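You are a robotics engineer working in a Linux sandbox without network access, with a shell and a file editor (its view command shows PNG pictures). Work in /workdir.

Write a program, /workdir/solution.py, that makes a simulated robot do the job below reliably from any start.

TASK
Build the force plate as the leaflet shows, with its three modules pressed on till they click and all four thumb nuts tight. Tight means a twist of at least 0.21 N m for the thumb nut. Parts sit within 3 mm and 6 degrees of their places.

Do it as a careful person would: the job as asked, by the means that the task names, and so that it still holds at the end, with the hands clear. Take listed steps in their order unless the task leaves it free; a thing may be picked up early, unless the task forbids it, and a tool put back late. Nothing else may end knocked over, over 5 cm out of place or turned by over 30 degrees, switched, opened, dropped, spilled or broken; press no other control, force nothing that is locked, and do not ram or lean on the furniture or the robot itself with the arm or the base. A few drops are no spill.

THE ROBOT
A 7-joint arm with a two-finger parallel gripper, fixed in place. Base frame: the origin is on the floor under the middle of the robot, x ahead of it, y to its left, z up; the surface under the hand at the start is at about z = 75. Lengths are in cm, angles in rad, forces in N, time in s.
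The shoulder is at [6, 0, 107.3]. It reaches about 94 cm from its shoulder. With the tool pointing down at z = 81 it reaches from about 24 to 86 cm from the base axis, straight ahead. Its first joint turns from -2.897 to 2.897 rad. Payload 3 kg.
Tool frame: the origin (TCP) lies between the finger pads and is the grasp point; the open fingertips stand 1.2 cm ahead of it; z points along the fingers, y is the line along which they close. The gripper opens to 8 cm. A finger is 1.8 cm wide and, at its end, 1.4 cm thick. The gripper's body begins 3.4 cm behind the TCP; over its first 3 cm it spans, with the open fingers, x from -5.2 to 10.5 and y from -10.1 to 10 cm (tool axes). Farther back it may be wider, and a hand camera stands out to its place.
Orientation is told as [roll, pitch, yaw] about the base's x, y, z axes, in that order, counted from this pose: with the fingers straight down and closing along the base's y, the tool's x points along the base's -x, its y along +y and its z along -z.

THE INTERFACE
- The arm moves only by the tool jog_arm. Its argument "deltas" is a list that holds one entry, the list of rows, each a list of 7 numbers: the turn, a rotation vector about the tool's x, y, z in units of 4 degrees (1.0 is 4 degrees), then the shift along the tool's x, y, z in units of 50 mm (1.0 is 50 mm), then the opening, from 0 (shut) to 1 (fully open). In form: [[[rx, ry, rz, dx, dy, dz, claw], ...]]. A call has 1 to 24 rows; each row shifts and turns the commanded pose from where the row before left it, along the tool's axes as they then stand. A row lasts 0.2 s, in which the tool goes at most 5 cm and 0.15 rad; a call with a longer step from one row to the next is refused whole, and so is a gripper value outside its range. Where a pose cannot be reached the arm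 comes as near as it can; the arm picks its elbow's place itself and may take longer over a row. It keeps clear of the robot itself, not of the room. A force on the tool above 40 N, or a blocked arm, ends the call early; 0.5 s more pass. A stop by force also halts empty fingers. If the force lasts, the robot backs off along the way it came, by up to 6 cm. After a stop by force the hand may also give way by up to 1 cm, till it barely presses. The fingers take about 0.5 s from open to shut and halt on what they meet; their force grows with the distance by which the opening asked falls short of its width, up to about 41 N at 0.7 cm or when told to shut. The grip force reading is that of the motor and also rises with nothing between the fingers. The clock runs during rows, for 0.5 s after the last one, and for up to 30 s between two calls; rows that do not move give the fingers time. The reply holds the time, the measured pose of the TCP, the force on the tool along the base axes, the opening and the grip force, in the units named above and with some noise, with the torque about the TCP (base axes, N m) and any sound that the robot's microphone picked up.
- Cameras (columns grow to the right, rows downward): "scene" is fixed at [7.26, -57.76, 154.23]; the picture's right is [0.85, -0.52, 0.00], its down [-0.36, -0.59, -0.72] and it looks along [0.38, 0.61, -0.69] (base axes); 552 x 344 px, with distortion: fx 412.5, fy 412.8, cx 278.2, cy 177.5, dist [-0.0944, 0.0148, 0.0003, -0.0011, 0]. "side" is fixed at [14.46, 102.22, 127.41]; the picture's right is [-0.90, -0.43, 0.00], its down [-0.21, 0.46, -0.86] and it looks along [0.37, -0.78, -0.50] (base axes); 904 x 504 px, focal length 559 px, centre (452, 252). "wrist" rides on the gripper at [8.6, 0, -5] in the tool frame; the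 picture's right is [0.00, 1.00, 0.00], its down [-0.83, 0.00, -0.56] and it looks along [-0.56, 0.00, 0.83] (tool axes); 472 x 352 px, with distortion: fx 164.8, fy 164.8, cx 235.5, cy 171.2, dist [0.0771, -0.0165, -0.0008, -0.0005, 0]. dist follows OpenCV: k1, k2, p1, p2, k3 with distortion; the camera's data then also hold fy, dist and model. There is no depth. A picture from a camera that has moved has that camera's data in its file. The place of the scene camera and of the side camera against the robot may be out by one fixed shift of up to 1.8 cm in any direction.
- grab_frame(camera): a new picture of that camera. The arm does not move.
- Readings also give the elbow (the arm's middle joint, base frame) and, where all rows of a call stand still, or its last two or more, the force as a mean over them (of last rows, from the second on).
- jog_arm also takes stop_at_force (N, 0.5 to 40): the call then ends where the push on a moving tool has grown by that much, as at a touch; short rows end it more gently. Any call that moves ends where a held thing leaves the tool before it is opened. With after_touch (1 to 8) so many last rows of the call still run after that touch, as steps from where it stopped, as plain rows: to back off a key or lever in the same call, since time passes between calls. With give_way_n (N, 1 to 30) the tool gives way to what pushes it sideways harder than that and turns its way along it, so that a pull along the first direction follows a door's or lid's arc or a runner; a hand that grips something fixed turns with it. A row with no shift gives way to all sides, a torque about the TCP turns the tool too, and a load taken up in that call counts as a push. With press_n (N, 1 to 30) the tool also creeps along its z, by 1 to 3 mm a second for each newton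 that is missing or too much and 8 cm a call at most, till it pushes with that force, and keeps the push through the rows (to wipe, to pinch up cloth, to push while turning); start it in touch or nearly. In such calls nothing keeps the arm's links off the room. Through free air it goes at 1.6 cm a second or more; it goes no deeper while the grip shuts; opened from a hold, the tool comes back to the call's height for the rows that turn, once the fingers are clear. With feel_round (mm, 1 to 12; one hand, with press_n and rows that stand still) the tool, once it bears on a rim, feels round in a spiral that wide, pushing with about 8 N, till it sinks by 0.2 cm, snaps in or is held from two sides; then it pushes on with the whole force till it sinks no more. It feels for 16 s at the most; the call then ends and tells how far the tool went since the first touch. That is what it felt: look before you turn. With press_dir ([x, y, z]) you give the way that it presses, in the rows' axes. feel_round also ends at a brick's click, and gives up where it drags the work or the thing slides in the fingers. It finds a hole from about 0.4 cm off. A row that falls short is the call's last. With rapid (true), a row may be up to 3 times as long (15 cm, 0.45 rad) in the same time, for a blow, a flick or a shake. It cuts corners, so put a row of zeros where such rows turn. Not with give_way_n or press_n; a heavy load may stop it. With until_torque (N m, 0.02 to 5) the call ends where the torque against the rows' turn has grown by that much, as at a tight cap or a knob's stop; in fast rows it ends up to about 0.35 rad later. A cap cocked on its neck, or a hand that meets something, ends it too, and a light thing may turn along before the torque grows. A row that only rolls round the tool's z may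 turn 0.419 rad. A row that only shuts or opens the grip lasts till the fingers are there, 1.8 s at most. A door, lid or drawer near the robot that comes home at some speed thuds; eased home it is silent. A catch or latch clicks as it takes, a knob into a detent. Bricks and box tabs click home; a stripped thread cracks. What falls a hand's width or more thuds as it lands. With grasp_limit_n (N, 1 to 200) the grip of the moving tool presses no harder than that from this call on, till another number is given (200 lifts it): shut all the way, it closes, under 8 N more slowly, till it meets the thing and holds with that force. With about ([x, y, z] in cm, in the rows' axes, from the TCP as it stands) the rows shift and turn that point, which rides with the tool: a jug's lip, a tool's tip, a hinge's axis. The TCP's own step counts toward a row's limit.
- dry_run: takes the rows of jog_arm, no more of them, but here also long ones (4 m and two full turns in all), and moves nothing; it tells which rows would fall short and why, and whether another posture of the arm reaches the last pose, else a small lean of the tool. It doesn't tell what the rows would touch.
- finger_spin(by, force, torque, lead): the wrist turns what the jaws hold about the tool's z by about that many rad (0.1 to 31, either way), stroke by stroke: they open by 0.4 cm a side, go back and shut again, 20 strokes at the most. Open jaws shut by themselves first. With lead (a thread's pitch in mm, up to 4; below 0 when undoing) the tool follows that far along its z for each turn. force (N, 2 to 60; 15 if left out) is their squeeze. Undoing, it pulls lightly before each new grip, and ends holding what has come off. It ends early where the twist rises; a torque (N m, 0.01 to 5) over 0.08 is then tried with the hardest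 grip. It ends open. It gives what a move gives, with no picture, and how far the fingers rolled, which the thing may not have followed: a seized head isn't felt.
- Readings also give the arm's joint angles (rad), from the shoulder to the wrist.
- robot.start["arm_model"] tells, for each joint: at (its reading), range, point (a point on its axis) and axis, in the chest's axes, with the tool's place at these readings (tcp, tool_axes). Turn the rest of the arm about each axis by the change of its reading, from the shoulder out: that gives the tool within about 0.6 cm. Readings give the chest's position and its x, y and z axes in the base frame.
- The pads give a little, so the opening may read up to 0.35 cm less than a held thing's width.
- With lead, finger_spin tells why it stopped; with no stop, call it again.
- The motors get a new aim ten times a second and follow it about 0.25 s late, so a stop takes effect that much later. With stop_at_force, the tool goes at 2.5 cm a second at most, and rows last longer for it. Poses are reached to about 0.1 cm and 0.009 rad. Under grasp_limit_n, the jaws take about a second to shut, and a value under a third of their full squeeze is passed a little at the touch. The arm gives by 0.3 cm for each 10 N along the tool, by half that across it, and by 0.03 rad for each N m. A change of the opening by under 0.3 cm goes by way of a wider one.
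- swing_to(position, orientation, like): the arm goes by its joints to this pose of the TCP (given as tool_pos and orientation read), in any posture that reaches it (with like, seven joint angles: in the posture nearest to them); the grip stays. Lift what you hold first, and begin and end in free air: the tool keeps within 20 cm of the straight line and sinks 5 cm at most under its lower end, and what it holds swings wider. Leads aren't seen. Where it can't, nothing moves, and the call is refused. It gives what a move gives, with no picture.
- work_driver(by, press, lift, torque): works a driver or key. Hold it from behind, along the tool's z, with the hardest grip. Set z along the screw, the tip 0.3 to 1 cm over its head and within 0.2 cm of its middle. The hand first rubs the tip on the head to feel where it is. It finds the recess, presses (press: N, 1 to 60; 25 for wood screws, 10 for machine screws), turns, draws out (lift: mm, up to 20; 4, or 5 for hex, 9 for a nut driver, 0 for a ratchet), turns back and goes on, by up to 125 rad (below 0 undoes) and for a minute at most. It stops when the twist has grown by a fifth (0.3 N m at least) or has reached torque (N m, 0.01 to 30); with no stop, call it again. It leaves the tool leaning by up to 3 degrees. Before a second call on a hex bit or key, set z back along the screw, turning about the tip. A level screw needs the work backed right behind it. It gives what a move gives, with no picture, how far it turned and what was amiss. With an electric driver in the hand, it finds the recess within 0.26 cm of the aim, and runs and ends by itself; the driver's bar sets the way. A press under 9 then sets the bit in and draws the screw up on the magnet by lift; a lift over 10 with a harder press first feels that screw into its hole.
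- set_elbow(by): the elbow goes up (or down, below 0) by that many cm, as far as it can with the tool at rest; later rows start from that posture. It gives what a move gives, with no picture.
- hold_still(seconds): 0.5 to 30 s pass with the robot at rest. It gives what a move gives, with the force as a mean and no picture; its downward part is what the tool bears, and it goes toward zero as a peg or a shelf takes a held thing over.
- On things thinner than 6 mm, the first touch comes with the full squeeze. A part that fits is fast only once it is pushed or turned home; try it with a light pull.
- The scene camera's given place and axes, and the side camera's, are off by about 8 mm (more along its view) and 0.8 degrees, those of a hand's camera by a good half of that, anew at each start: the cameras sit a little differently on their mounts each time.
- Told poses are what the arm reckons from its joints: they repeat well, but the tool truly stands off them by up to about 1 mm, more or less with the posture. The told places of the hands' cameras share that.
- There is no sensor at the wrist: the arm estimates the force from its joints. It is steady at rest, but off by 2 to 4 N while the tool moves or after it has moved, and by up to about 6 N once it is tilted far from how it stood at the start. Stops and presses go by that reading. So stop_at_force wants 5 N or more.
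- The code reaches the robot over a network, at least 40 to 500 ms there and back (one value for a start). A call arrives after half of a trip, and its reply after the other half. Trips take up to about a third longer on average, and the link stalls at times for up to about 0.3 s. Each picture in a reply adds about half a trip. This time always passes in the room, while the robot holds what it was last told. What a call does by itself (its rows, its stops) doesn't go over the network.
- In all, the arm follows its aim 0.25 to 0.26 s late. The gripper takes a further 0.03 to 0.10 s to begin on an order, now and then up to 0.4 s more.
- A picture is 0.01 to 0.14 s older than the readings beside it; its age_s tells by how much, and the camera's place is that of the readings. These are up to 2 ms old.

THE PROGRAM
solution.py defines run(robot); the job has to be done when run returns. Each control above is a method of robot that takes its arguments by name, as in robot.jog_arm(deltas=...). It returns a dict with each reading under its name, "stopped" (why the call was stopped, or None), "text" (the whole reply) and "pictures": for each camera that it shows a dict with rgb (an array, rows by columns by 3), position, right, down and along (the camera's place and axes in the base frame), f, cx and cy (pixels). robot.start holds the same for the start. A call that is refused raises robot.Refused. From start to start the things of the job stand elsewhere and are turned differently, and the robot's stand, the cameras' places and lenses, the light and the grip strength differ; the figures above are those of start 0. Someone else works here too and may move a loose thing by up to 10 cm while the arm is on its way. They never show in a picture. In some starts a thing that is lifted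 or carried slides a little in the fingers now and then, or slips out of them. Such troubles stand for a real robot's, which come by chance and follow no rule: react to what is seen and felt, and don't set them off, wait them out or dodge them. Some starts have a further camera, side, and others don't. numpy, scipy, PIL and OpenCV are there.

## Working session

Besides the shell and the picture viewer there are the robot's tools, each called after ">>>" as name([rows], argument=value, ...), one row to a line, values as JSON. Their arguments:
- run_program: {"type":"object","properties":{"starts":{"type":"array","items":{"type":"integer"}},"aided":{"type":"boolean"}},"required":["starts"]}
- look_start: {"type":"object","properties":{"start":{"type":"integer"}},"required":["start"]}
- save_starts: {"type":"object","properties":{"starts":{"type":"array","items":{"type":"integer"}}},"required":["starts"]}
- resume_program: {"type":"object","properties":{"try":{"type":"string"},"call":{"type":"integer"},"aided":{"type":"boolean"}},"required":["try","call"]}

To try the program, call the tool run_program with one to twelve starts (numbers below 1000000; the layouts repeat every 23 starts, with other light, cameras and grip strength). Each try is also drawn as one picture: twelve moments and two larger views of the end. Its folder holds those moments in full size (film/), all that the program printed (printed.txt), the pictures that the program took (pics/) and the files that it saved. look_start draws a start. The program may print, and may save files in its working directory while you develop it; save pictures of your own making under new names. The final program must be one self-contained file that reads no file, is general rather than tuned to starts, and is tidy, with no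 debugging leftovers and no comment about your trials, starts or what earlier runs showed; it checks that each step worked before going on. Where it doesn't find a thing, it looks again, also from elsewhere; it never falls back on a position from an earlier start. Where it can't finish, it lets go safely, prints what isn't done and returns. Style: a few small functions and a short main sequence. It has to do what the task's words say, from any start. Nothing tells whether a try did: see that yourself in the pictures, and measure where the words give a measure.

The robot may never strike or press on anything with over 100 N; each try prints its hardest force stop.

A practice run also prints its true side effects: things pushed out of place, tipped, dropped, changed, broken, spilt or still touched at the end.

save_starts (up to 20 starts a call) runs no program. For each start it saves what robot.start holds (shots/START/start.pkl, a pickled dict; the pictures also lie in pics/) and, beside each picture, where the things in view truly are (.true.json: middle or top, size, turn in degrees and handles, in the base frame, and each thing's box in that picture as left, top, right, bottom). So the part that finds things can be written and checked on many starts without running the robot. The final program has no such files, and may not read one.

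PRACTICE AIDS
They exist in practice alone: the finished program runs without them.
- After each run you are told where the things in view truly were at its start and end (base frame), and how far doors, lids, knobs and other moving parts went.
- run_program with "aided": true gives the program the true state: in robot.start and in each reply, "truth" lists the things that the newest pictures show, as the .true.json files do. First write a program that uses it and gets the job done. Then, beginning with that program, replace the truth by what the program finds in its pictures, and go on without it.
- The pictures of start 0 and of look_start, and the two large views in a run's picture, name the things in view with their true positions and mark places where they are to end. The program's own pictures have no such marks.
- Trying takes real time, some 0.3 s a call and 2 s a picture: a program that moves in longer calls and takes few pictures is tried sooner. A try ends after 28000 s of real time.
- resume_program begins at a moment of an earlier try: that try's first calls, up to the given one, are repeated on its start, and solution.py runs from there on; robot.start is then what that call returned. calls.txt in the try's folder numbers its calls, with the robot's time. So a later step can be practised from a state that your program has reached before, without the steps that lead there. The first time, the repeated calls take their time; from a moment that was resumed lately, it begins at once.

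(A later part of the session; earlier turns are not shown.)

View /tmp/a.png

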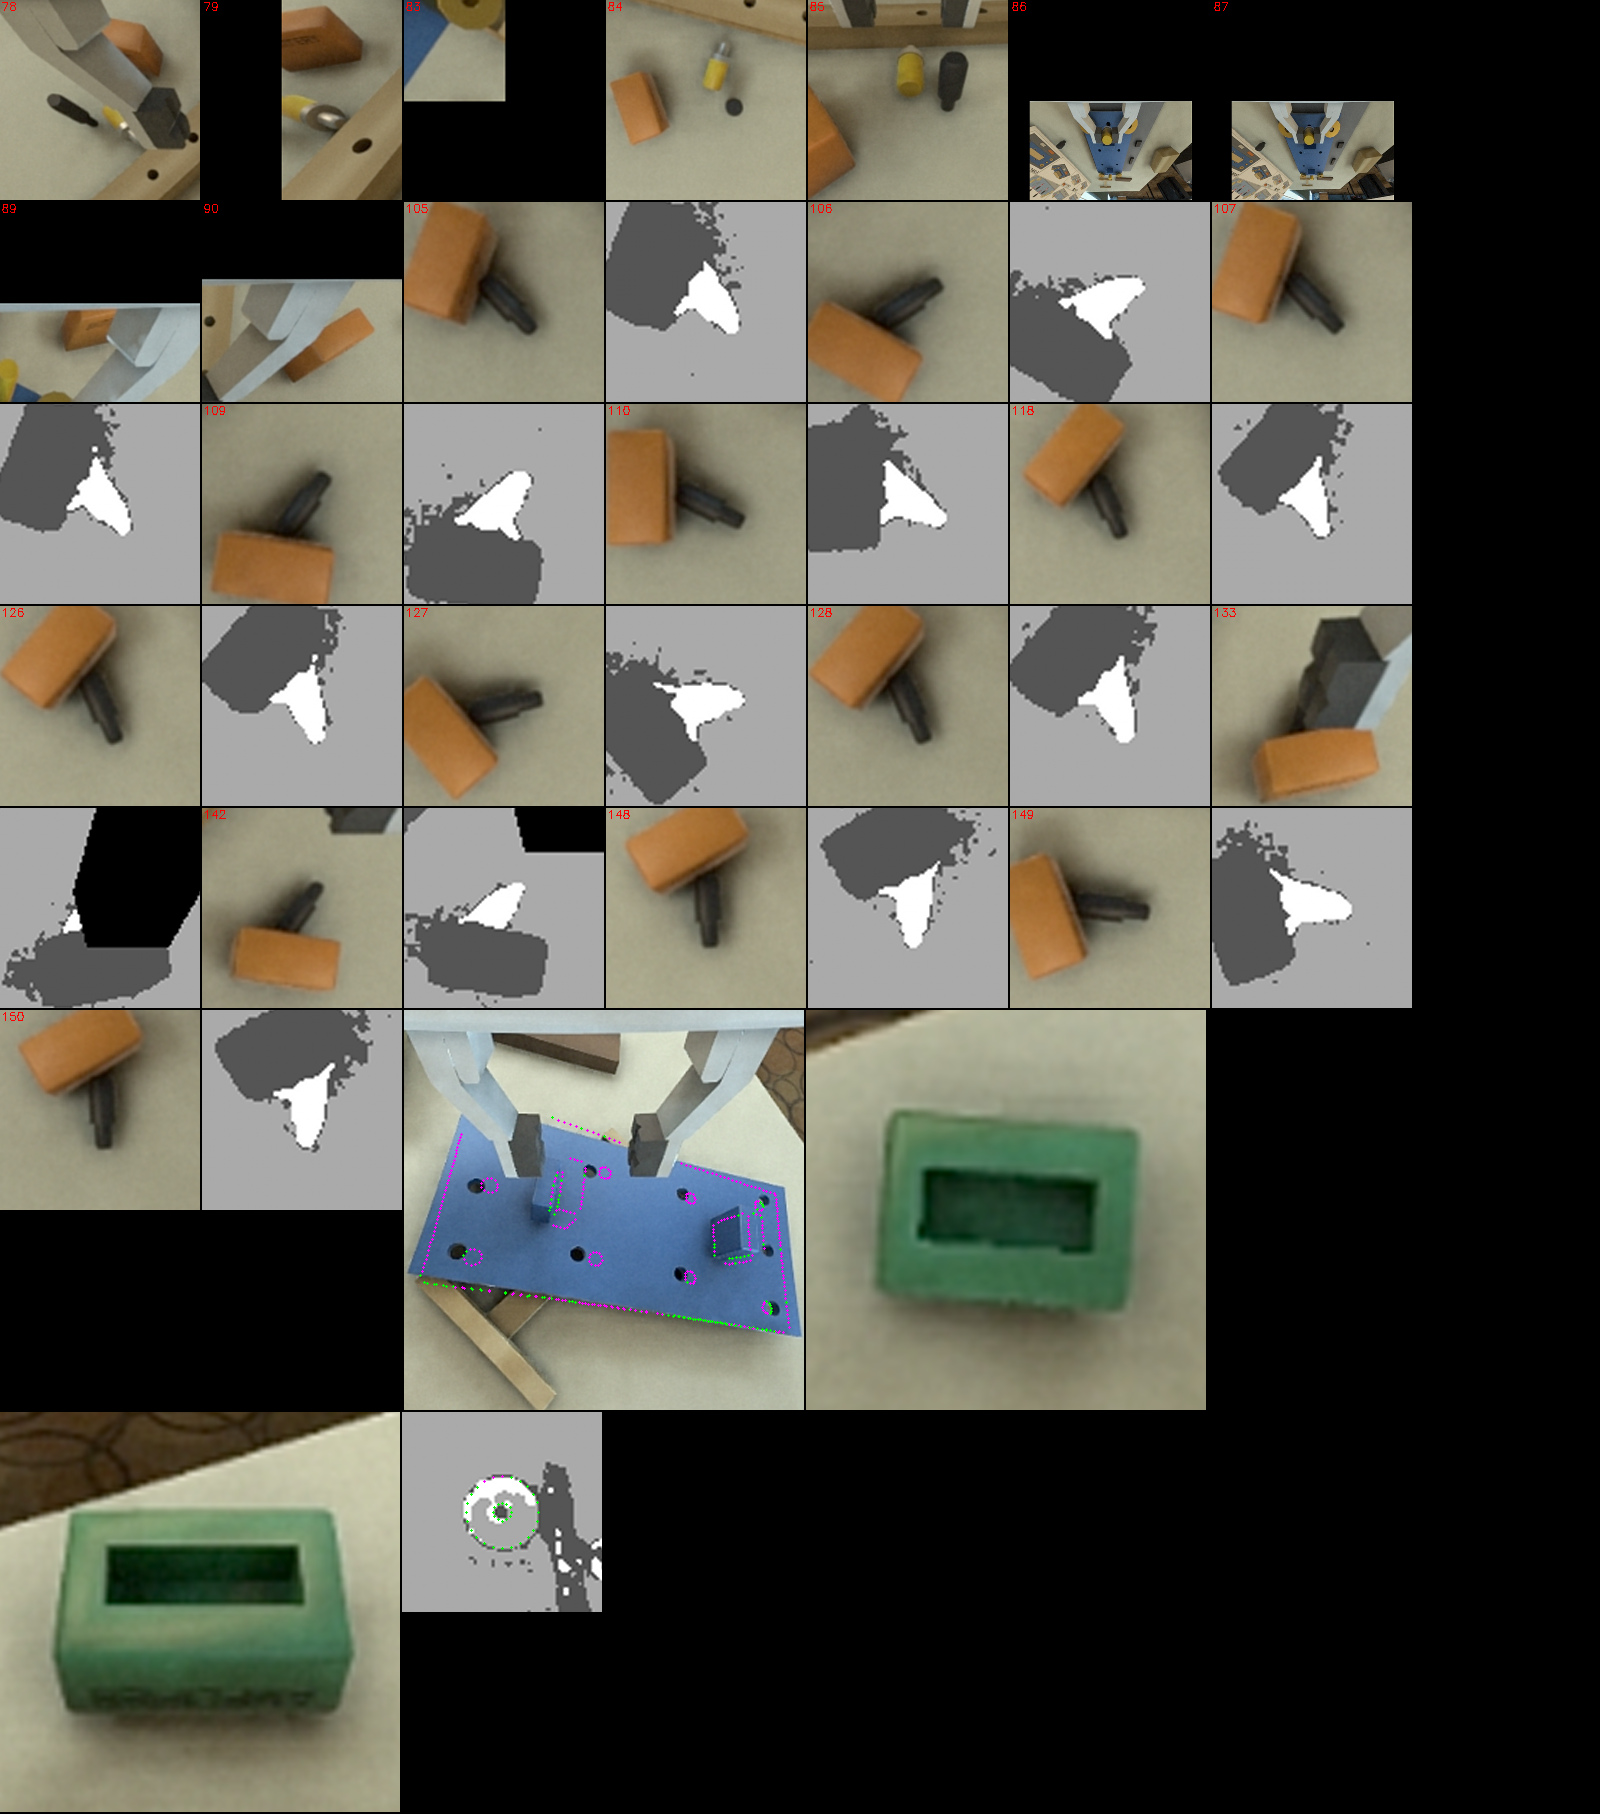

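```bash
cd /workdir && wc -l src/*.py && cat src/p1.py
```

```text
  511 src/p1.py
  218 src/p2.py
  293 src/p3.py
  207 src/p4.py
 1229 total
"""Build the force plate as its leaflet shows.

Lengths are in cm and angles in degrees. A pose is a 4 x 4 matrix in the robot's base frame;
the origin of a part is the middle of its underside.
"""
from dataclasses import dataclass
from functools import cached_property, lru_cache
from itertools import product

import cv2
import numpy as np
from numpy.linalg import inv, norm
from scipy.optimize import least_squares
from scipy.spatial.transform import Rotation

TABLE = 75.0


# ---------------------------------------------------------------- geometry

def shift(x=0.0, y=0.0, z=0.0):
    pose = np.eye(4)
    pose[:3, 3] = x, y, z
    return pose


def turn(x=0.0, y=0.0, z=0.0):
    pose = np.eye(4)
    pose[:3, :3] = cv2.Rodrigues(np.radians([float(x), y, z]))[0]
    return pose


def nudge(step):
    return shift(*step[:3]) @ turn(*step[3:])


def step_between(a, b):
    """The shift and the rotation vector that lead from pose a to pose b, in a's axes."""
    pose = inv(a) @ b
    return np.r_[pose[:3, 3], Rotation.from_matrix(pose[:3, :3]).as_rotvec(degrees=True)]


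def apply(pose, points):
    return np.asarray(points) @ pose[:3, :3].T + pose[:3, 3]


def heading(vector):
    return np.degrees(np.arctan2(vector[1], vector[0]))


class Prism:
    """A convex upright prism. A mark is only an outline on a surface, such as a hole's rim."""

    def __init__(self, outline, bottom, top, smooth=False):
        self.smooth, self.mark, self.sides = smooth, top == bottom, len(outline)
        n, i = self.sides, np.arange(len(outline))
        j = (i + 1) % n
        outward = (outline[j] - outline) @ [[0, -1, 0], [1, 0, 0]]
        outward /= norm(outward, axis=1, keepdims=True)
        self.normals = np.vstack([outward, [0, 0, 1], [0, 0, -1]])
        self.offsets = np.r_[(outward[:, :2] * outline).sum(1), top, -bottom]
        self.corners = np.c_[np.tile(outline, (2, 1)), np.repeat([top, bottom], n)]
        self.edges = self.corners[np.r_[np.c_[i, j], np.c_[i, j] + n, np.c_[j, j + n]]]
        self.edge_faces = np.c_[np.tile(i, 3), np.r_[np.repeat([n, n + 1], n), j]]

    def edges_facing(self, eye):
        front = (self.normals @ eye > self.offsets)[self.edge_faces]
        seen = front.any(1)
        if self.smooth:
            seen[2 * self.sides:] &= ~front[2 * self.sides:].all(1)
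        if self.mark:
            seen[self.sides:] = False
            seen &= front[:, 1]
        return self.edges[seen]

    def hides(self, eye, points, margin):
        slope = (points - eye) @ self.normals.T + 1e-12
        crossing = (self.offsets + margin - self.normals @ eye) / slope
        enter = np.where(slope < 0, crossing, 0).max(1, initial=0)
        leave = np.where(slope > 0, crossing, 1).min(1, initial=1)
        return (enter < leave) & (not self.mark)


def box(length, width, bottom, top, x=0.0, y=0.0):
    square = np.array([[1, 1], [-1, 1], [-1, -1], [1, -1]])
    return Prism(square * [length / 2, width / 2] + [x, y], bottom, top)


def rod(width, bottom, top, x=0.0, y=0.0, sides=24):
    angles = (np.arange(sides) + 0.5) * 2 * np.pi / sides
    outline = np.c_[np.cos(angles), np.sin(angles)] * width / 2 + [x, y]
    return Prism(outline, bottom, top, smooth=True)


def hole(width, z, x=0.0, y=0.0):
    return rod(width, z, z, x, y, sides=12)


# ---------------------------------------------------------------- the kit

# Tests on the logarithms of brightness (v), red/green (r) and blue/green (b), less the table's.
COLOURS = {
    "table": lambda v, r, b: (v > -0.75) & (abs(r + 0.5 * b) < 0.025) & (b > -0.13) & (b < 0.06),
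    "paper": lambda v, r, b: (v > -0.25) & (r + 0.5 * b > 0.035) & (abs(r - 0.07) < 0.05) & (abs(b) < 0.07),
    "grey": lambda v, r, b: (v > -1.0) & (v < -0.1) & (r < -0.02) & (b > 0.1) & (b < 0.28),
    "blue": lambda v, r, b: (r < -0.05) & (b > 0.28),
    "green": lambda v, r, b: (v > -1.2) & (r < -0.2) & (b < 0.1),
    "orange": lambda v, r, b: (r + 0.2 * b > 0.19) & (b < -0.3),
    "yellow": lambda v, r, b: (r + 0.2 * b < 0.19) & (r > -0.1) & (r + 0.55 * b < -0.09),
    "wood": lambda v, r, b: (v > -1.1) & (abs(r + 0.55 * b) < 0.075) & (b < -0.11) & (b > -0.5),
    "brown": lambda v, r, b: (v < -0.4) & (r > 0.1) & (r + 0.55 * b > 0.075) & (b > -0.35),
    "black": lambda v, r, b: (v < -0.85) & (abs(r) < 0.14) & (abs(b - 0.05) < 0.22),
    "white": lambda v, r, b: (v > -0.3) & (b + 0.6 * r > 0.042) & (abs(r) < 0.12) & (b > 0),
    "steel": lambda v, r, b: (v > -1.2) & (r + 0.6 * b > 0.025) & (r > -0.045) & (b > -0.15),
}
# How tall a thing of each colour stands on the table.
HEIGHTS = {"steel": 2.2, "white": 2.6, "grey": 1.2, "brown": 1.2, "green": 1.8, "wood": 2.6,
           "yellow": 3.0, "orange": 3.0, "black": 3.7, "blue": 4.0, "table": 0.0}

STUDS = list(product((-10.5, 10.5), (-4.2, 4.2)))
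SENSOR_HOLES = [(-10.5, 0.0), (10.5, 0.0)]
PEG_HOLES = list(product((-3.6, 3.6), (-3.05, 3.05)))
UPRIGHT = (np.eye(4),)
ON_TABLE = (2, 2, 0.03, 0.2, 0.2, 20)


@dataclass(eq=False)
class Kind:
    name: str
    colour: str
    shape: list                 # prisms; the first one has the colour
    grips: tuple = ()           # (x, z, heading of the closing line, width), the best first
    entry: float = 0.0          # how far it sinks once it has met its stud, hole or fence
    rests: tuple = UPRIGHT      # the ways it can lie on the table
    play: tuple = ON_TABLE      # how freely it shifts and turns where it lies
    round: bool = False
    clicks: bool = False
    thread: float = 0.0         # how far above its seat it rests till it is screwed down

    @cached_property
    def middle(self):
        return self.shape[0].corners.mean(0)

    @cached_property
    def size(self):
        return np.ptp(self.shape[0].corners, axis=0)


LEAFLET = Kind("leaflet", "paper", [box(30.2, 42, -0.2, 0, x=16.4)], rests=(turn(y=-60),))
BASE = Kind("base", "grey",
            [box(27, 19, 0.3, 1.2), box(3.32, 1.31, 1.2, 1.98, 0, 2),
             box(3.84, 1.06, 1.2, 1.98, -4.2, -7.4), box(1.86, 1.48, 1.2, 1.98, 4.2, -7.4)]
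            + [rod(0.74, 1.2, 5.2, x, y + 2, sides=12) for x, y in STUDS])
AMPLIFIER = Kind("amplifier module", "green", [box(5, 3.6, 0, 1.8)],
                 ((0, 1.45, 90, 3.6), (0, 1.45, 0, 5.0)), entry=0.8, clicks=True)
BATTERY = Kind("battery module", "orange", [box(5.2, 2.6, 0, 3)],
               ((0, 2.2, 0, 5.2), (0, 2.2, 90, 2.6)), entry=0.8, clicks=True)
RADIO = Kind("radio module", "white", [box(3.4, 2.6, 0, 2.6)],
             ((0, 2.0, 0, 3.4), (0, 2.0, 90, 2.6)), entry=0.8, clicks=True)
RING = Kind("load ring", "steel", [rod(3.4, 0, 2.2), hole(0.85, 2.2)],
            ((0, 1.5, 0, 3.4),), entry=4.0, round=True)
DECK = Kind("deck plate", "blue",
            [box(25, 11.6, 0, 0.6)] + [box(1.2, 3, 0.6, 3.2, x) for x in (-6.35, 6.35)]
            + [hole(0.9, 0.6, x, y) for x, y in STUDS + SENSOR_HOLES + PEG_HOLES],
            ((-6.35, 2.1, 0, 1.2), (6.35, 2.1, 0, 1.2)), entry=1.8,
            rests=(shift(z=2.2),), play=(2, 2, 2, 10, 10, 20))
NUT = Kind("thumb nut", "yellow", [rod(2.95, 0.4, 1.6), hole(0.82, 1.6)],
           ((0, 1.35, 0, 2.9),), entry=0.45, round=True, thread=0.78)
SENSOR = Kind("vibration sensor", "yellow", [rod(1.62, 1.65, 4.2), rod(1.9, 1.2, 1.65), rod(0.65, 0, 1.2)],
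              ((0, 3.3, 0, 1.65),), entry=1.2, round=True,
              rests=(np.eye(4), shift(-2.9, 0, 1.03) @ turn(y=93)))
PEG = Kind("fence peg", "black", [rod(1.4, 1.3, 3.7), rod(0.65, 0, 1.3)],
           ((0, 2.9, 0, 1.35),), entry=1.3, round=True,
           rests=(np.eye(4), shift(-2.5, 0, 0.7) @ turn(y=90)))
BOARD = Kind("backing board", "brown", [box(11.2, 4.4, 0, 1.2)], ((0, 1.35, 90, 4.4),), entry=2.6)
PINE = Kind("pine test piece", "wood", [box(11.2, 4.4, 0, 4.4)], ((0, 3.2, 90, 4.4), (0, 4.5, 90, 4.4)), entry=1.4)

HOSTS = {BASE: np.eye(4), DECK: shift(0, 2, 3.4)}
THREAD_PITCH = 0.125
TIGHT = 0.21                    # N m

# The leaflet's steps: each part, what carries it, and its seat there.
STEPS = ([(AMPLIFIER, BASE, shift(0, 2, 1.2))]
         + [(RING, BASE, shift(x, y + 2, 1.2)) for x, y in STUDS]
         + [(DECK, BASE, HOSTS[DECK])]
         + [(NUT, DECK, shift(x, y, 0.6)) for x, y in STUDS]
         + [(SENSOR, DECK, shift(x, y, -0.6)) for x, y in SENSOR_HOLES]
         + [(PEG, DECK, shift(x, y, -0.7)) for x, y in PEG_HOLES]
         + [(BOARD, DECK, shift(z=0.6)), (PINE, DECK, shift(z=1.8))]
         + [(BATTERY, BASE, shift(-4.2, -7.4, 1.2)), (RADIO, BASE, shift(4.2, -7.4, 1.2))])


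# ---------------------------------------------------------------- seeing

CAMERA = shift(8.63, 0, -5.09) @ turn(y=-34.2) @ turn(z=90)


def fingers(gap):
    """Prisms that cover the gripper in a picture, in the tool's frame."""
    return [box(4.2, 20.2, -5, -3.3)] + [prism for side in (-1, 1)
            for prism in (box(2.1, 1.8, -0.9, 1.2, 0, side * (gap / 2 + 0.7)),
                          box(2.1, 1.8, -1.8, -0.6, 0, side * (gap / 2 + 1.4)),
                          box(2.4, 2.0, -4.0, -1.4, 0, side * (gap / 2 + 1.8)))]


@lru_cache(maxsize=None)
def pixel_rays(rows, columns, fx, fy, cx, cy, distortion):
    pixels = np.dstack(np.meshgrid(np.arange(columns) + 0.5, np.arange(rows) + 0.5))
    matrix = np.array([[fx, 0, cx], [0, fy, cy], [0, 0, 1]])
    flat = cv2.undistortPoints(pixels.reshape(-1, 1, 2), matrix, np.array(distortion))
    return np.dstack([flat.reshape(rows, columns, 2), np.ones((rows, columns))])


class View:
    """A picture of the wrist camera, with the poses of the camera and of the tool."""

    def __init__(self, picture, gap, correction, table_tone=None):
        self.told = shift(*picture["position"])
        axes = np.transpose([picture[axis] for axis in ("right", "down", "along")])
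        self.told[:3, :3] = Rotation.from_matrix(axes).as_matrix()
        self.tool = self.told @ inv(CAMERA)
        self.lens = (picture["f"], picture.get("fy", picture["f"]), picture["cx"], picture["cy"],
                     tuple(picture.get("dist", np.zeros(5))))
        self.rgb = np.float32(picture["rgb"])
        self.size = np.array(self.rgb.shape[1::-1])
        self.fingers = fingers(gap)
        self.table_tone = table_tone
        self.correct(correction)

    def correct(self, correction):
        self.camera = self.told @ correction
        self.open = ~self.cover(self.fingers, self.tool)
        self.labels = {}

    def pixels(self, points):
        fx, fy, cx, cy, (k1, k2, p1, p2, _) = self.lens
        local = (points - self.camera[:3, 3]) @ self.camera[:3, :3]
        x, y = local[:, :2].T / np.maximum(local[:, 2], 0.1)
        r = np.minimum(x * x + y * y, 4)
        gain = 1 + k1 * r + k2 * r * r
        return np.transpose([(x * gain + 2 * p1 * x * y + p2 * (r + 2 * x * x)) * fx + cx - 0.5,
                             (y * gain + 2 * p2 * x * y + p1 * (r + 2 * y * y)) * fy + cy - 0.5])

    @cached_property
    def slopes(self):
        """For each pixel, how far its ray runs while it sinks by 1 cm."""
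        rays = pixel_rays(*self.rgb.shape[:2], *self.lens) @ self.camera[:3, :3].T
        return np.float32(rays / np.maximum(-rays[..., 2:], 1e-3))

    def ground(self, where, z):
        """The points at height z that the pixels show."""
        return self.camera[:3, 3] + self.slopes[where] * np.expand_dims(self.camera[2, 3] - z, -1)

    def outline(self, prism, pose):
        return cv2.convexHull(np.float32(self.pixels(apply(pose, prism.corners))).clip(-2000, 2000))[:, 0]

    def cover(self, shape, pose):
        mask = np.zeros(self.rgb.shape[:2], np.uint8)
        for prism in shape:
            cv2.fillConvexPoly(mask, np.int32(self.outline(prism, pose).round()), 1)
        return mask > 0

    @cached_property
    def tones(self):
        """Brightness and hue of each pixel against the table around it."""
        log = np.log(cv2.GaussianBlur(self.rgb, (0, 0), 0.7) + 8)
        tone = log @ np.float32([[0, 1, 0], [1, -1, -1], [0, 0, 1]])
        plain = cv2.morphologyEx(log, cv2.MORPH_GRADIENT, np.ones((5, 5))).max(2) < 0.08
        plain &= self.open & (norm(self.slopes, axis=2) < 2.2)
        if self.table_tone is None:
            bright = tone[..., 0] > np.percentile(tone[plain][:, 0], 95) - 0.25
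            self.table_tone = np.median(tone[plain & bright], axis=0)
        table = self.table_tone
        for tolerance in ((0.45, 0.03, 0.06), (0.15, 0.02, 0.04)):
            weight = plain & (abs(tone - table) < tolerance).all(2)
            usual = np.median(tone[weight], axis=0) if weight.sum() > 500 else self.table_tone
            sums = cv2.blur(cv2.blur(np.dstack([tone, weight]) * weight[..., None], (71, 71)), (71, 71))
            table = (sums[..., :3] + 0.01 * usual) / (sums[..., 3:] + 0.01)
        return cv2.split(np.float32(tone - table))

    def shows(self, colour):
        return COLOURS[colour](*self.tones) & self.open

    def label(self, colour):
        """Per pixel: 0 hidden, 1 something else, 2 a surface that parts lie on, 3 this colour."""
        if colour not in self.labels:
            own = cv2.medianBlur(np.uint8(self.shows(colour)), 3)
            backdrop = self.shows("table") | self.shows("grey") | self.shows("blue")
            self.labels[colour] = np.uint8(np.where(own, 3, 1 + backdrop) * self.open)
        return self.labels[colour]


def overlap(view, kind, pose):
    """From 0 to 1: how well the part's outline matches a patch of its colour."""
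    if (apply(inv(view.camera) @ pose, kind.shape[0].corners)[:, 2] < 2).any():
        return 0.0
    outline = view.outline(kind.shape[0], pose)
    area = cv2.contourArea(outline)
    rim = int(np.clip(0.3 * area ** 0.5, 2, 12))
    low, high = np.int32(np.clip([outline.min(0) - rim, outline.max(0) + rim + 2], 0, view.size))
    if (high <= low).any():
        return 0.0
    zone = np.zeros((high - low)[::-1], np.uint8)
    spokes = outline - (outline.min(0) + outline.max(0)) / 2
    polygon = np.int32((outline - 0.5 * spokes / norm(spokes, axis=1, keepdims=True) - low) * 16)
    cv2.polylines(zone, [polygon], True, 4, 2 * rim, shift=4)
    cv2.fillConvexPoly(zone, polygon, 8, shift=4)
    zone += view.label(kind.colour)[low[1]:high[1], low[0]:high[0]]
    _, around, inside = np.bincount(zone.ravel(), minlength=12).reshape(3, 4)
    match = inside[3] / (max(inside[1:].sum(), 0.6 * area) + around[3] + 1)
    return match * min(1.0, around[2] / (0.4 * around[1:].sum() + 1))


def climb(score, pose, kind):
    """Shift and turn a resting part, in ever smaller steps, while its score rises."""
    stride = np.r_[[kind.size.max() / 6] * 3, 8, 8, 8] * (np.array(kind.play) > 1)
    if kind.round and pose[2, 2] > 0.9:
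        stride[5] = 0
    steps = [sign * step for step in np.diag(stride) if step.any() for sign in (1, -1)]
    best = score(pose)
    for scale in 0.5 ** np.arange(6 if kind.size.max() > 20 else 4):
        improved = True
        while improved:
            improved = False
            for step in steps:
                middle = shift(*apply(pose, kind.middle))
                trial = middle @ nudge(step * scale) @ inv(middle) @ pose
                value = score(trial)
                if value > best:
                    best, pose, improved = value, trial, True
    return best, pose


def spot(view, kind, radius=80, floor=lambda point: TABLE):
    """Rough (score, pose) for each patch of colour that could be a part of this kind."""
    found = []
    own = np.uint8(view.label(kind.colour) == 3)
    for contour in cv2.findContours(own, cv2.RETR_EXTERNAL, cv2.CHAIN_APPROX_SIMPLE)[0]:
        if cv2.contourArea(contour) < 2 * np.sort(kind.size)[1:].prod():
            continue
        patch = cv2.drawContours(np.zeros_like(own), [contour], 0, 1, -1)
        depth = cv2.distanceTransform(np.pad(patch, 1), cv2.DIST_L2, 3)[1:-1, 1:-1]
        core = depth > 0.8 * depth.max()
        for rest in kind.rests:
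            middle = apply(rest, kind.middle)
            z = floor(view.ground(core, TABLE + 2).mean(0))
            point = np.median(view.ground(core, z + middle[2]), axis=0)
            if norm((point - view.camera[:3, 3])[:2]) > radius:
                continue
            yaws = range(0, 360, 20) if rest[2, 2] < 0.9 else [0] if kind.round else range(0, 180, 20)
            trials = [shift(*point) @ turn(z=yaw) @ shift(*-middle) @ rest for yaw in yaws]
            scores = [overlap(view, kind, trial) for trial in trials]
            if max(scores) > 0.15:
                found.append(climb(lambda pose: overlap(view, kind, pose), trials[np.argmax(scores)], kind))
    return sorted(found, key=lambda item: -item[0])


def edge_points(view, shape, pose, others):
    """Points on the edges that the camera can see, in the part's frame, and their directions."""
    eye = apply(inv(pose), view.camera[:3, 3])
    start, end = np.vstack([prism.edges_facing(eye) for prism in shape]).transpose(1, 0, 2)
    lengths = norm(view.pixels(apply(pose, start)) - view.pixels(apply(pose, end)), axis=1)
    counts = np.int32(np.clip(lengths / 2.5, 1, 60))
    along = np.repeat(end - start, counts, axis=0)
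    share = np.concatenate([(np.arange(count) + 0.5) / count for count in counts])
    points = np.repeat(start, counts, axis=0) + along * share[:, None]
    pixels = view.pixels(apply(pose, points))
    seen = (pixels > 5).all(1) & (pixels < view.size - (6, 18)).all(1)
    blinds = [(shape, pose, -0.03), (view.fingers, view.tool, 0)]
    for prisms, place, margin in blinds + [(kind.shape, place, 0.2) for kind, place in others]:
        local = inv(place) @ pose
        for prism in prisms:
            seen &= ~prism.hides(apply(local, eye), apply(local, points), margin)
    return points[seen], along[seen]


def find_edges(view, shape, pose, others, reach):
    """Search the picture across each edge point: (points, pixels found, normals, weights)."""
    points, along = edge_points(view, shape, pose, others)
    pixels = view.pixels(apply(pose, points))
    tangent = view.pixels(apply(pose, points + 1e-3 * along)) - pixels
    tangent /= norm(tangent, axis=1, keepdims=True) + 1e-12
    normal = tangent @ [[0, 1], [-1, 0]]
    across, beside = (abs(axis @ pixels.T - (axis * pixels).sum(1)[:, None]) for axis in (normal, tangent))
    alone = ~((across < 3) & (beside < 1.5) & (across > 0.5 * beside + 0.2)).any(1)
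    points, pixels, tangent, normal = points[alone], pixels[alone], tangent[alone], normal[alone]
    if not len(points):
        return points, pixels, normal, np.zeros(0)
    offsets = np.arange(-reach - 1, reach + 1.01, 0.25)
    lines = pixels[:, None] + offsets[:, None] * normal[:, None]
    profile = np.mean([cv2.remap(view.rgb, np.float32(lines + k * tangent[:, None]), None, cv2.INTER_CUBIC)
                       for k in (-0.9, 0, 0.9)], axis=0).clip(4) ** 1.5
    change = profile[:, 6:] - profile[:, :-6]
    contrast = norm(1.8 * change - 0.8 * change.mean(2, keepdims=True), axis=2)
    contrast *= 5.3 / profile.mean((1, 2))[:, None] ** (2 / 3)
    before, here, after, offsets = contrast[:, :-2], contrast[:, 1:-1], contrast[:, 2:], offsets[4:-4]
    peaks = here * ((here > before) & (here >= after) & (here > 8))
    best = np.arange(len(points)), (peaks * np.exp(-0.5 * (offsets / reach) ** 2)).argmax(1)
    fine = ((before - after)[best] / ((before - 2 * here + after)[best] - 1e-6)).clip(-1, 1) / 8
    return points, pixels + normal * (offsets[best[1]] + fine)[:, None], normal, np.minimum(peaks[best] / 30, 1)


def misses(view, pose, edges):
    points, pixels, normal, _ = edges
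    return ((view.pixels(apply(pose, points)) - pixels) * normal).sum(1)


def fit(views, kind, pose, play, axes=np.eye(4), others=(), reaches=(6, 4, 2.5, 2)):
    """Lay the part's edges on those in the pictures: (share of the edges that match, pose).

    play tells how far it may shift along and turn about each of the given axes.
    """
    pivot = axes.copy()
    pivot[:3, 3] = apply(pose, kind.middle)
    rest, x = inv(pivot) @ pose, np.zeros(6)

    def placed(x):
        return pivot @ nudge(x * play) @ rest

    def errors(x):
        return np.concatenate([0.5 * x] + [misses(view, placed(x), found) * found[3] for view, found in edges])

    for reach in reaches:
        edges = [(view, find_edges(view, kind.shape, placed(x), others, reach)) for view in views]
        x = least_squares(errors, x, loss="soft_l1", f_scale=reach / 5, max_nfev=15).x
    hits = np.concatenate([(abs(misses(view, placed(x), found)) < 1) & (found[3] > 0) for view, found in edges])
    return hits.sum() / (len(hits) + 3), placed(x)


def bore(view, kind, pose):
    """From 0 to 1: how clearly the middle of a ring's or nut's top is darker than the rest of it."""
    rim = kind.shape[1].corners
    pixels = np.float32([view.pixels(apply(pose, rim * (scale, scale, 1))) for scale in (0.3, 2.3)])
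    inner, outer = np.median(cv2.remap(view.rgb, pixels, None, cv2.INTER_LINEAR).mean(2), axis=1) + 1
    return np.clip(2.2 * (1 - inner / outer), 0, 1)


def drilled(view, kind, pose):
    """Whether there are dark holes within the outline, as in the wooden rack."""
    inside = cv2.erode(np.uint8(view.cover(kind.shape, pose) & view.open), np.ones((13, 13)))
    dark = cv2.morphologyEx(view.tones[0], cv2.MORPH_BLACKHAT, np.ones((13, 13))) > 0.7
    return (dark & inside).sum() > 0.005 * inside.sum()


def recognise(view, kind, radius, floor):
    """(score, pose) for the parts of this kind in a view, judged by their colour and their edges."""
    found = []
    for score, rough in spot(view, kind, radius, floor)[:10]:
        middle = shift(*apply(rough, kind.middle))
        for half in (0, 180) if rough[2, 2] < 0.5 else (0,):
            edges, pose = fit([view], kind, middle @ turn(z=half) @ inv(middle) @ rough, kind.play,
                              reaches=(8, 5, 3, 2) if kind.size.max() > 20 else (3, 2))
            if kind in (RING, NUT):
                edges = (edges + 2 * bore(view, kind, pose)) / 3
            if kind is PINE and drilled(view, kind, pose):
                edges /= 4
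            found.append((edges * (score + overlap(view, kind, pose)) / 2, pose))
    found.sort(key=lambda item: -item[0])
    middles = [apply(pose, kind.middle) for _, pose in found]
    return [item for k, item in enumerate(found) if all(norm((middles[k] - other)[:2]) > 1.8 for other in middles[:k])]


def right_way_round(views, base):
    def agreement(pose):
        return sum(fit([view], BASE, pose, [1] * 5 + [3], reaches=(12, 8, 5, 3))[0] for view in views)

    return max((base, base @ turn(z=180)), key=agreement)


def calibrate(views, base):
    """Find how the camera truly sits on the hand from views of the base: (correction, base)."""
    play = np.array([0.5, 0.5, 0.5, 0.5, 0.5, 0.5, 2, 2, 10])

    def placed(x):
        step = x * play
        for view in views:
            view.camera = view.told @ nudge(step[:6])
        return base @ shift(*step[6:8]) @ turn(z=step[8])

    def errors(x):
        pose = placed(x)
        return np.concatenate([0.5 * x] + [misses(view, pose, found) * found[3] for view, found in edges])

    x = np.zeros(9)
    for reach in (3, 2):
        pose, edges = placed(x), []
        for view in views:
            rough = climb(lambda trial: overlap(view, BASE, trial), pose, BASE)[1]
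            close = fit([view], BASE, rough, [1] * 5 + [3], reaches=(12, 8, 5, 3))[1]
            edges.append((view, find_edges(view, BASE.shape, close, (), reach)))
        x = least_squares(errors, x, loss="soft_l1", f_scale=reach / 5).x
    return nudge((x * play)[:6]), placed(x)


def find_leaflet(views, near):
    """(score, pose) of the leaflet, which leans back from the robot somewhere on the table."""
    def votes(view):
        paper = cv2.medianBlur(np.uint8(view.shows("paper")), 3)
        sheet = cv2.morphologyEx(paper, cv2.MORPH_CLOSE, np.ones((25, 25)))
        ink = cv2.morphologyEx(view.tones[0], cv2.MORPH_BLACKHAT, np.ones((9, 9))) * sheet > 0.15
        printed = sheet & cv2.dilate(np.uint8(ink), np.ones((17, 17)))
        return (1.5 * printed - 0.5 - 0.5 * view.shows("table")) * view.open

    def score(pose):
        return sum(vote[view.cover(LEAFLET.shape, pose)].sum() for view, vote in voters)

    voters = [(view, votes(view)) for view in views]
    trials = [turn(z=heading(near) + side) @ shift(distance, 0, TABLE) @ turn(z=yaw) @ LEAFLET.rests[0]
              for side, distance, yaw in product(range(-48, 49, 8), range(55, 110, 8), (-25, 0, 25))]
    trials.sort(key=score, reverse=True)
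    return max((climb(score, trial, LEAFLET) for trial in trials[:6]), key=lambda item: item[0])
```

```bash
cd /workdir && cat src/p2.py
```

```text
# ---------------------------------------------------------------- planning

SHOULDER = np.array([6.0, 0.0, 107.3])
DOWN = turn(y=180)
CRUISE = TABLE + 14             # the tool and its load pass over everything but the leaflet
TWISTS = (-90, 180)             # the easy range of the hand's heading against the arm's
BARRED = 1000                   # the cost of a pose that must not be taken


def to_polar(tool):
    """Azimuth, radius and height about the shoulder, twist, and two angles of lean."""
    spoke = tool[:2, 3] - SHOULDER[:2]
    local = turn(z=-heading(spoke)) @ tool
    axis = np.cross([0, 0, -1], local[:3, 2])
    lean = axis / (norm(axis) + 1e-12) * heading((-local[2, 2], norm(axis)))
    twist = heading(-(turn(*-lean) @ local)[:, 0])
    return np.array([heading(spoke), norm(spoke), tool[2, 3], (twist + 135) % 360 - 135, *lean[:2]])


def from_polar(azimuth, radius, z, twist=0.0, lean_x=0.0, lean_y=0.0):
    place = shift(*SHOULDER[:2]) @ turn(z=azimuth) @ shift(radius, 0, z)
    return place @ turn(lean_x, lean_y) @ turn(z=twist) @ DOWN


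@lru_cache(maxsize=None)
def hand_boxes(gap):
    """Centres and half sizes of boxes round the fingers (the first six), gripper, camera and wrist."""
    spans = [((-0.9, side * gap / 2, back), (0.9, side * (gap / 2 + thickness), front))
             for back, front, thickness in ((-0.6, 1.2, 1.4), (-1.5, -0.6, 2.0), (-3.4, -1.5, 2.6))
             for side in (-1, 1)]
    spans += [((-2.1, -10.1, -6), (2.1, 10.1, -3.4)), ((-3.1, -10.3, -10), (3.1, 10.3, -6)),
              ((-5.3, -1.7, -7.8), (-2, 1.7, -4.4)), ((7.4, -1.8, -7), (10.3, 1.8, -4.6)),
              ((2, -1.8, -10.5), (11, 1.8, -6)), ((-4.6, -4.6, -16), (4.6, 4.6, -10)),
              ((-6.5, -6.5, -29), (6.5, 6.5, -15))]
    return np.mean(spans, axis=1), np.ptp(spans, axis=1) / 2


def distances(points, pose, boxes):
    """How far each point is from the nearest of the boxes; below zero if it is inside."""
    beyond = abs(apply(inv(pose), points)[:, None] - boxes[0]) - boxes[1]
    return (norm(beyond.clip(0), axis=2) + beyond.max(2).clip(None, 0)).min(1)


def strain(tool):
    """The cost of a pose that stretches or folds the arm, or winds the wrist up."""
    line = apply(tool, (0, 0, -20.7)) - SHOULDER
    along = line @ tool[:3, 2]
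    wrist = along, np.sqrt(line @ line - along ** 2) - 8.8
    stretch, wound = norm(wrist), abs(to_polar(tool)[3] - np.mean(TWISTS))
    if not 21 < stretch < 71.6 or wound > 162:
        return BARRED
    bend = heading(wrist) - 12 - np.degrees(np.arccos((stretch ** 2 + 39.3 ** 2 - 32.7 ** 2) / (78.6 * stretch)))
    return (0.3 * max(stretch - 68, 0) ** 2 + 0.1 * max(28 - stretch, 0) ** 2
            + 0.005 * max(5 - bend, 0) ** 2 + (wound / 140) ** 6 + BARRED * (bend < -28))


def surface(shape, pose):
    """Points on the tops of the prisms, at most about 1 cm apart."""
    points = []
    for prism in shape:
        if prism.smooth:
            points.append(prism.corners[:prism.sides:2])
        else:
            low, high = prism.corners.min(0), prism.corners.max(0)
            xs, ys = (np.linspace(low[k], high[k], int(high[k] - low[k]) + 2) for k in (0, 1))
            points.append(list(product(xs, ys, [high[2]])))
    return apply(pose, np.vstack(points))


@lru_cache(maxsize=None)
def spins(kind):
    """The turns about its axis that leave a part looking the same."""
    return [turn(z=angle) for angle in range(0, 360, 15 if kind.round else 180)]


@dataclass
class Grasp:
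    kind: Kind
    tool: np.ndarray            # where the tool takes the part
    held: np.ndarray            # the part's pose in the tool's frame
    width: float
    opening: float
    cost: float


def grasps(kind, pose, floor):
    """The ways to take a part that rests at this pose on a surface of this height, plainest first.

    A lean about the closing line stays in the grip. A skew across it, or a place to one side
    of the part, is taken up by the part as the fingers shut.
    """
    sides = (0, -1, 1) if kind.rests is UPRIGHT else (0,)
    styles = product(range(len(kind.grips)), range(-30, 51, 10), range(-24, 25, 4), (1.6, 0.8), sides)
    for cost, grip, lean, skew, room, side in sorted(
            (0.3 * grip + 0.08 * abs(lean) + 0.8 * abs(skew) + 1.5 * (1.6 - room) + 6 * abs(side),
             grip, lean, skew, room, side) for grip, lean, skew, room, side in styles):
        x, z, line, width = kind.grips[grip]
        opening = width + room + 0.04 * abs(skew)
        if pose[2, 2] > 0.9:
            frames = [pose @ spin @ turn(z=line - 90) for spin in spins(kind)]
        else:
            frames = [turn(z=heading(pose[:, 2]) + half) for half in (0, 180)]
        for frame in frames:
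            tool = frame @ DOWN @ turn(y=lean)
            tool[:3, 3] = apply(pose, (x, 0, z))
            aslant = tool @ shift(y=side * (8 - opening) / 2) @ turn(x=skew)
            span = 8.0 if side else opening
            lift = shift(z=max(floor + 0.1 + abs(aslant[2, :3]) @ (0.9, span / 2 + 1, 1.2) - aslant[2, 3], 0))
            if lift[2, 3] < 0.8:
                yield Grasp(kind, lift @ aslant, inv(lift @ tool) @ pose, width, span, cost)


def route(start, goal, widest):
    """Tool poses up to cruising height, round the shoulder within a radius, and down to the goal."""
    first, last = to_polar(start), to_polar(goal)
    stops = np.array([first, first, first, last, last, last])
    stops[1:5, 2] = stops[1:5, 2].clip(CRUISE)
    stops[2:4, 1] = stops[2:4, 1].clip(None, widest)
    poses = []
    for a, b in zip(stops, stops[1:]):
        azimuth, radius, z, twist, *lean = b - a
        length = norm([np.radians(azimuth) * max(a[1], b[1]), radius, z])
        count = int(np.ceil(max(length / 4, norm([azimuth + twist, *lean]) / 7.5) - 0.05))
        poses += [from_polar(*state) for state in np.linspace(a, b, count + 1)[1:]]
    return poses[:-1] + [goal]


# ---------------------------------------------------------------- moving

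class Setback(Exception):
    """A step went wrong and may be tried again."""


class Arm:
    def __init__(self, robot):
        self.robot = robot
        self.reading = robot.start
        self.aim = self.tool        # the commanded pose, about which the tool hunts a little
        self.opening = 8.0
        self.load = None            # the grasp of what is in the hand
        self.sounds = ""

    @property
    def tool(self):
        rotation = Rotation.from_euler("xyz", self.reading["orientation"]).as_rotvec(degrees=True)
        return shift(*self.reading["tool_pos"]) @ turn(*rotation) @ DOWN

    @property
    def gap(self):
        return self.reading["finger_gap"]

    def rows(self, steps):
        return [[[float(value) for value in (*step[3:] / 4, *step[:3] / 5, self.opening / 8)] for step in steps]]

    def jog(self, steps, **options):
        """Run steps in the tool's axes; tell why they were stopped, if they were."""
        for first in range(0, len(steps), 24):
            self.reading = self.robot.jog_arm(deltas=self.rows(steps[first:first + 24]), **options)
            self.sounds += str(self.reading.get("heard", ""))
            for step in steps[first:first + 24]:
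                self.aim = self.aim @ nudge(step)
            error, stopped = step_between(self.aim, self.tool), self.reading["stopped"]
            astray = stopped or norm(error[:3]) > 0.25 or norm(error[3:]) > 1.5
            self.aim = self.tool if astray else self.aim @ nudge(0.25 * error)
            if self.load and self.gap < 0.4:
                self.load = None
                raise Setback("it slipped out of the fingers")
            if stopped:
                break
        return stopped

    def follow(self, poses, speed=24.0, **options):
        steps, start = [], self.aim
        for goal in poses:
            whole = step_between(start, goal)
            count = int(max(norm(whole[:3]) / (0.2 * speed), norm(whole[3:]) / 8.4)) + 1
            steps += [step_between(nudge(whole * k / count), nudge(whole * (k + 1) / count)) for k in range(count)]
            start = goal
        return self.jog(steps, **options)

    def can_follow(self, poses):
        poses = [self.aim] + poses[::-(len(poses) // 24 + 1)][::-1]
        steps = [step_between(a, b) for a, b in zip(poses, poses[1:])]
        return "would fall short" not in self.robot.dry_run(deltas=self.rows(steps))

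    def rise(self, height, speed=10):
        self.follow([shift(z=height) @ self.aim], speed)

    def lower(self, goal, force, speed=2.5):
        """Go down to the goal unless something is in the way; how far it stayed short."""
        self.follow([goal], speed, stop_at_force=force)
        return self.tool[2, 3] - goal[2, 3]

    def set_opening(self, opening):
        self.opening = min(opening, 8.0)
        self.jog(np.zeros((1, 6)))

    def release(self):
        self.load = None
        self.set_opening(self.gap + 0.9)
        self.rise(5)

    def press(self, force, **options):
        """Push straight down with this force, then take the push off; the tool's height at its deepest."""
        self.jog(np.zeros((4, 6)), press_n=force, press_dir=(-self.tool[2, :3]).tolist(), **options)
        deepest = self.tool
        if not self.reading["stopped"]:
            self.rise(0.03 * force)
        self.aim[2, 3] = deepest[2, 3]
        return deepest[2, 3]

    def twist_to(self, twist, sink=0.0, **options):
        """Roll about the tool's own axis, sinking by so much for each full turn."""
        angle = to_polar(self.aim)[3] - twist
        count = int(abs(angle) / 23.5) + 1
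        return self.jog(np.tile([0, 0, sink * angle / 360, 0, 0, angle], (count, 1)) / count, **options)
```

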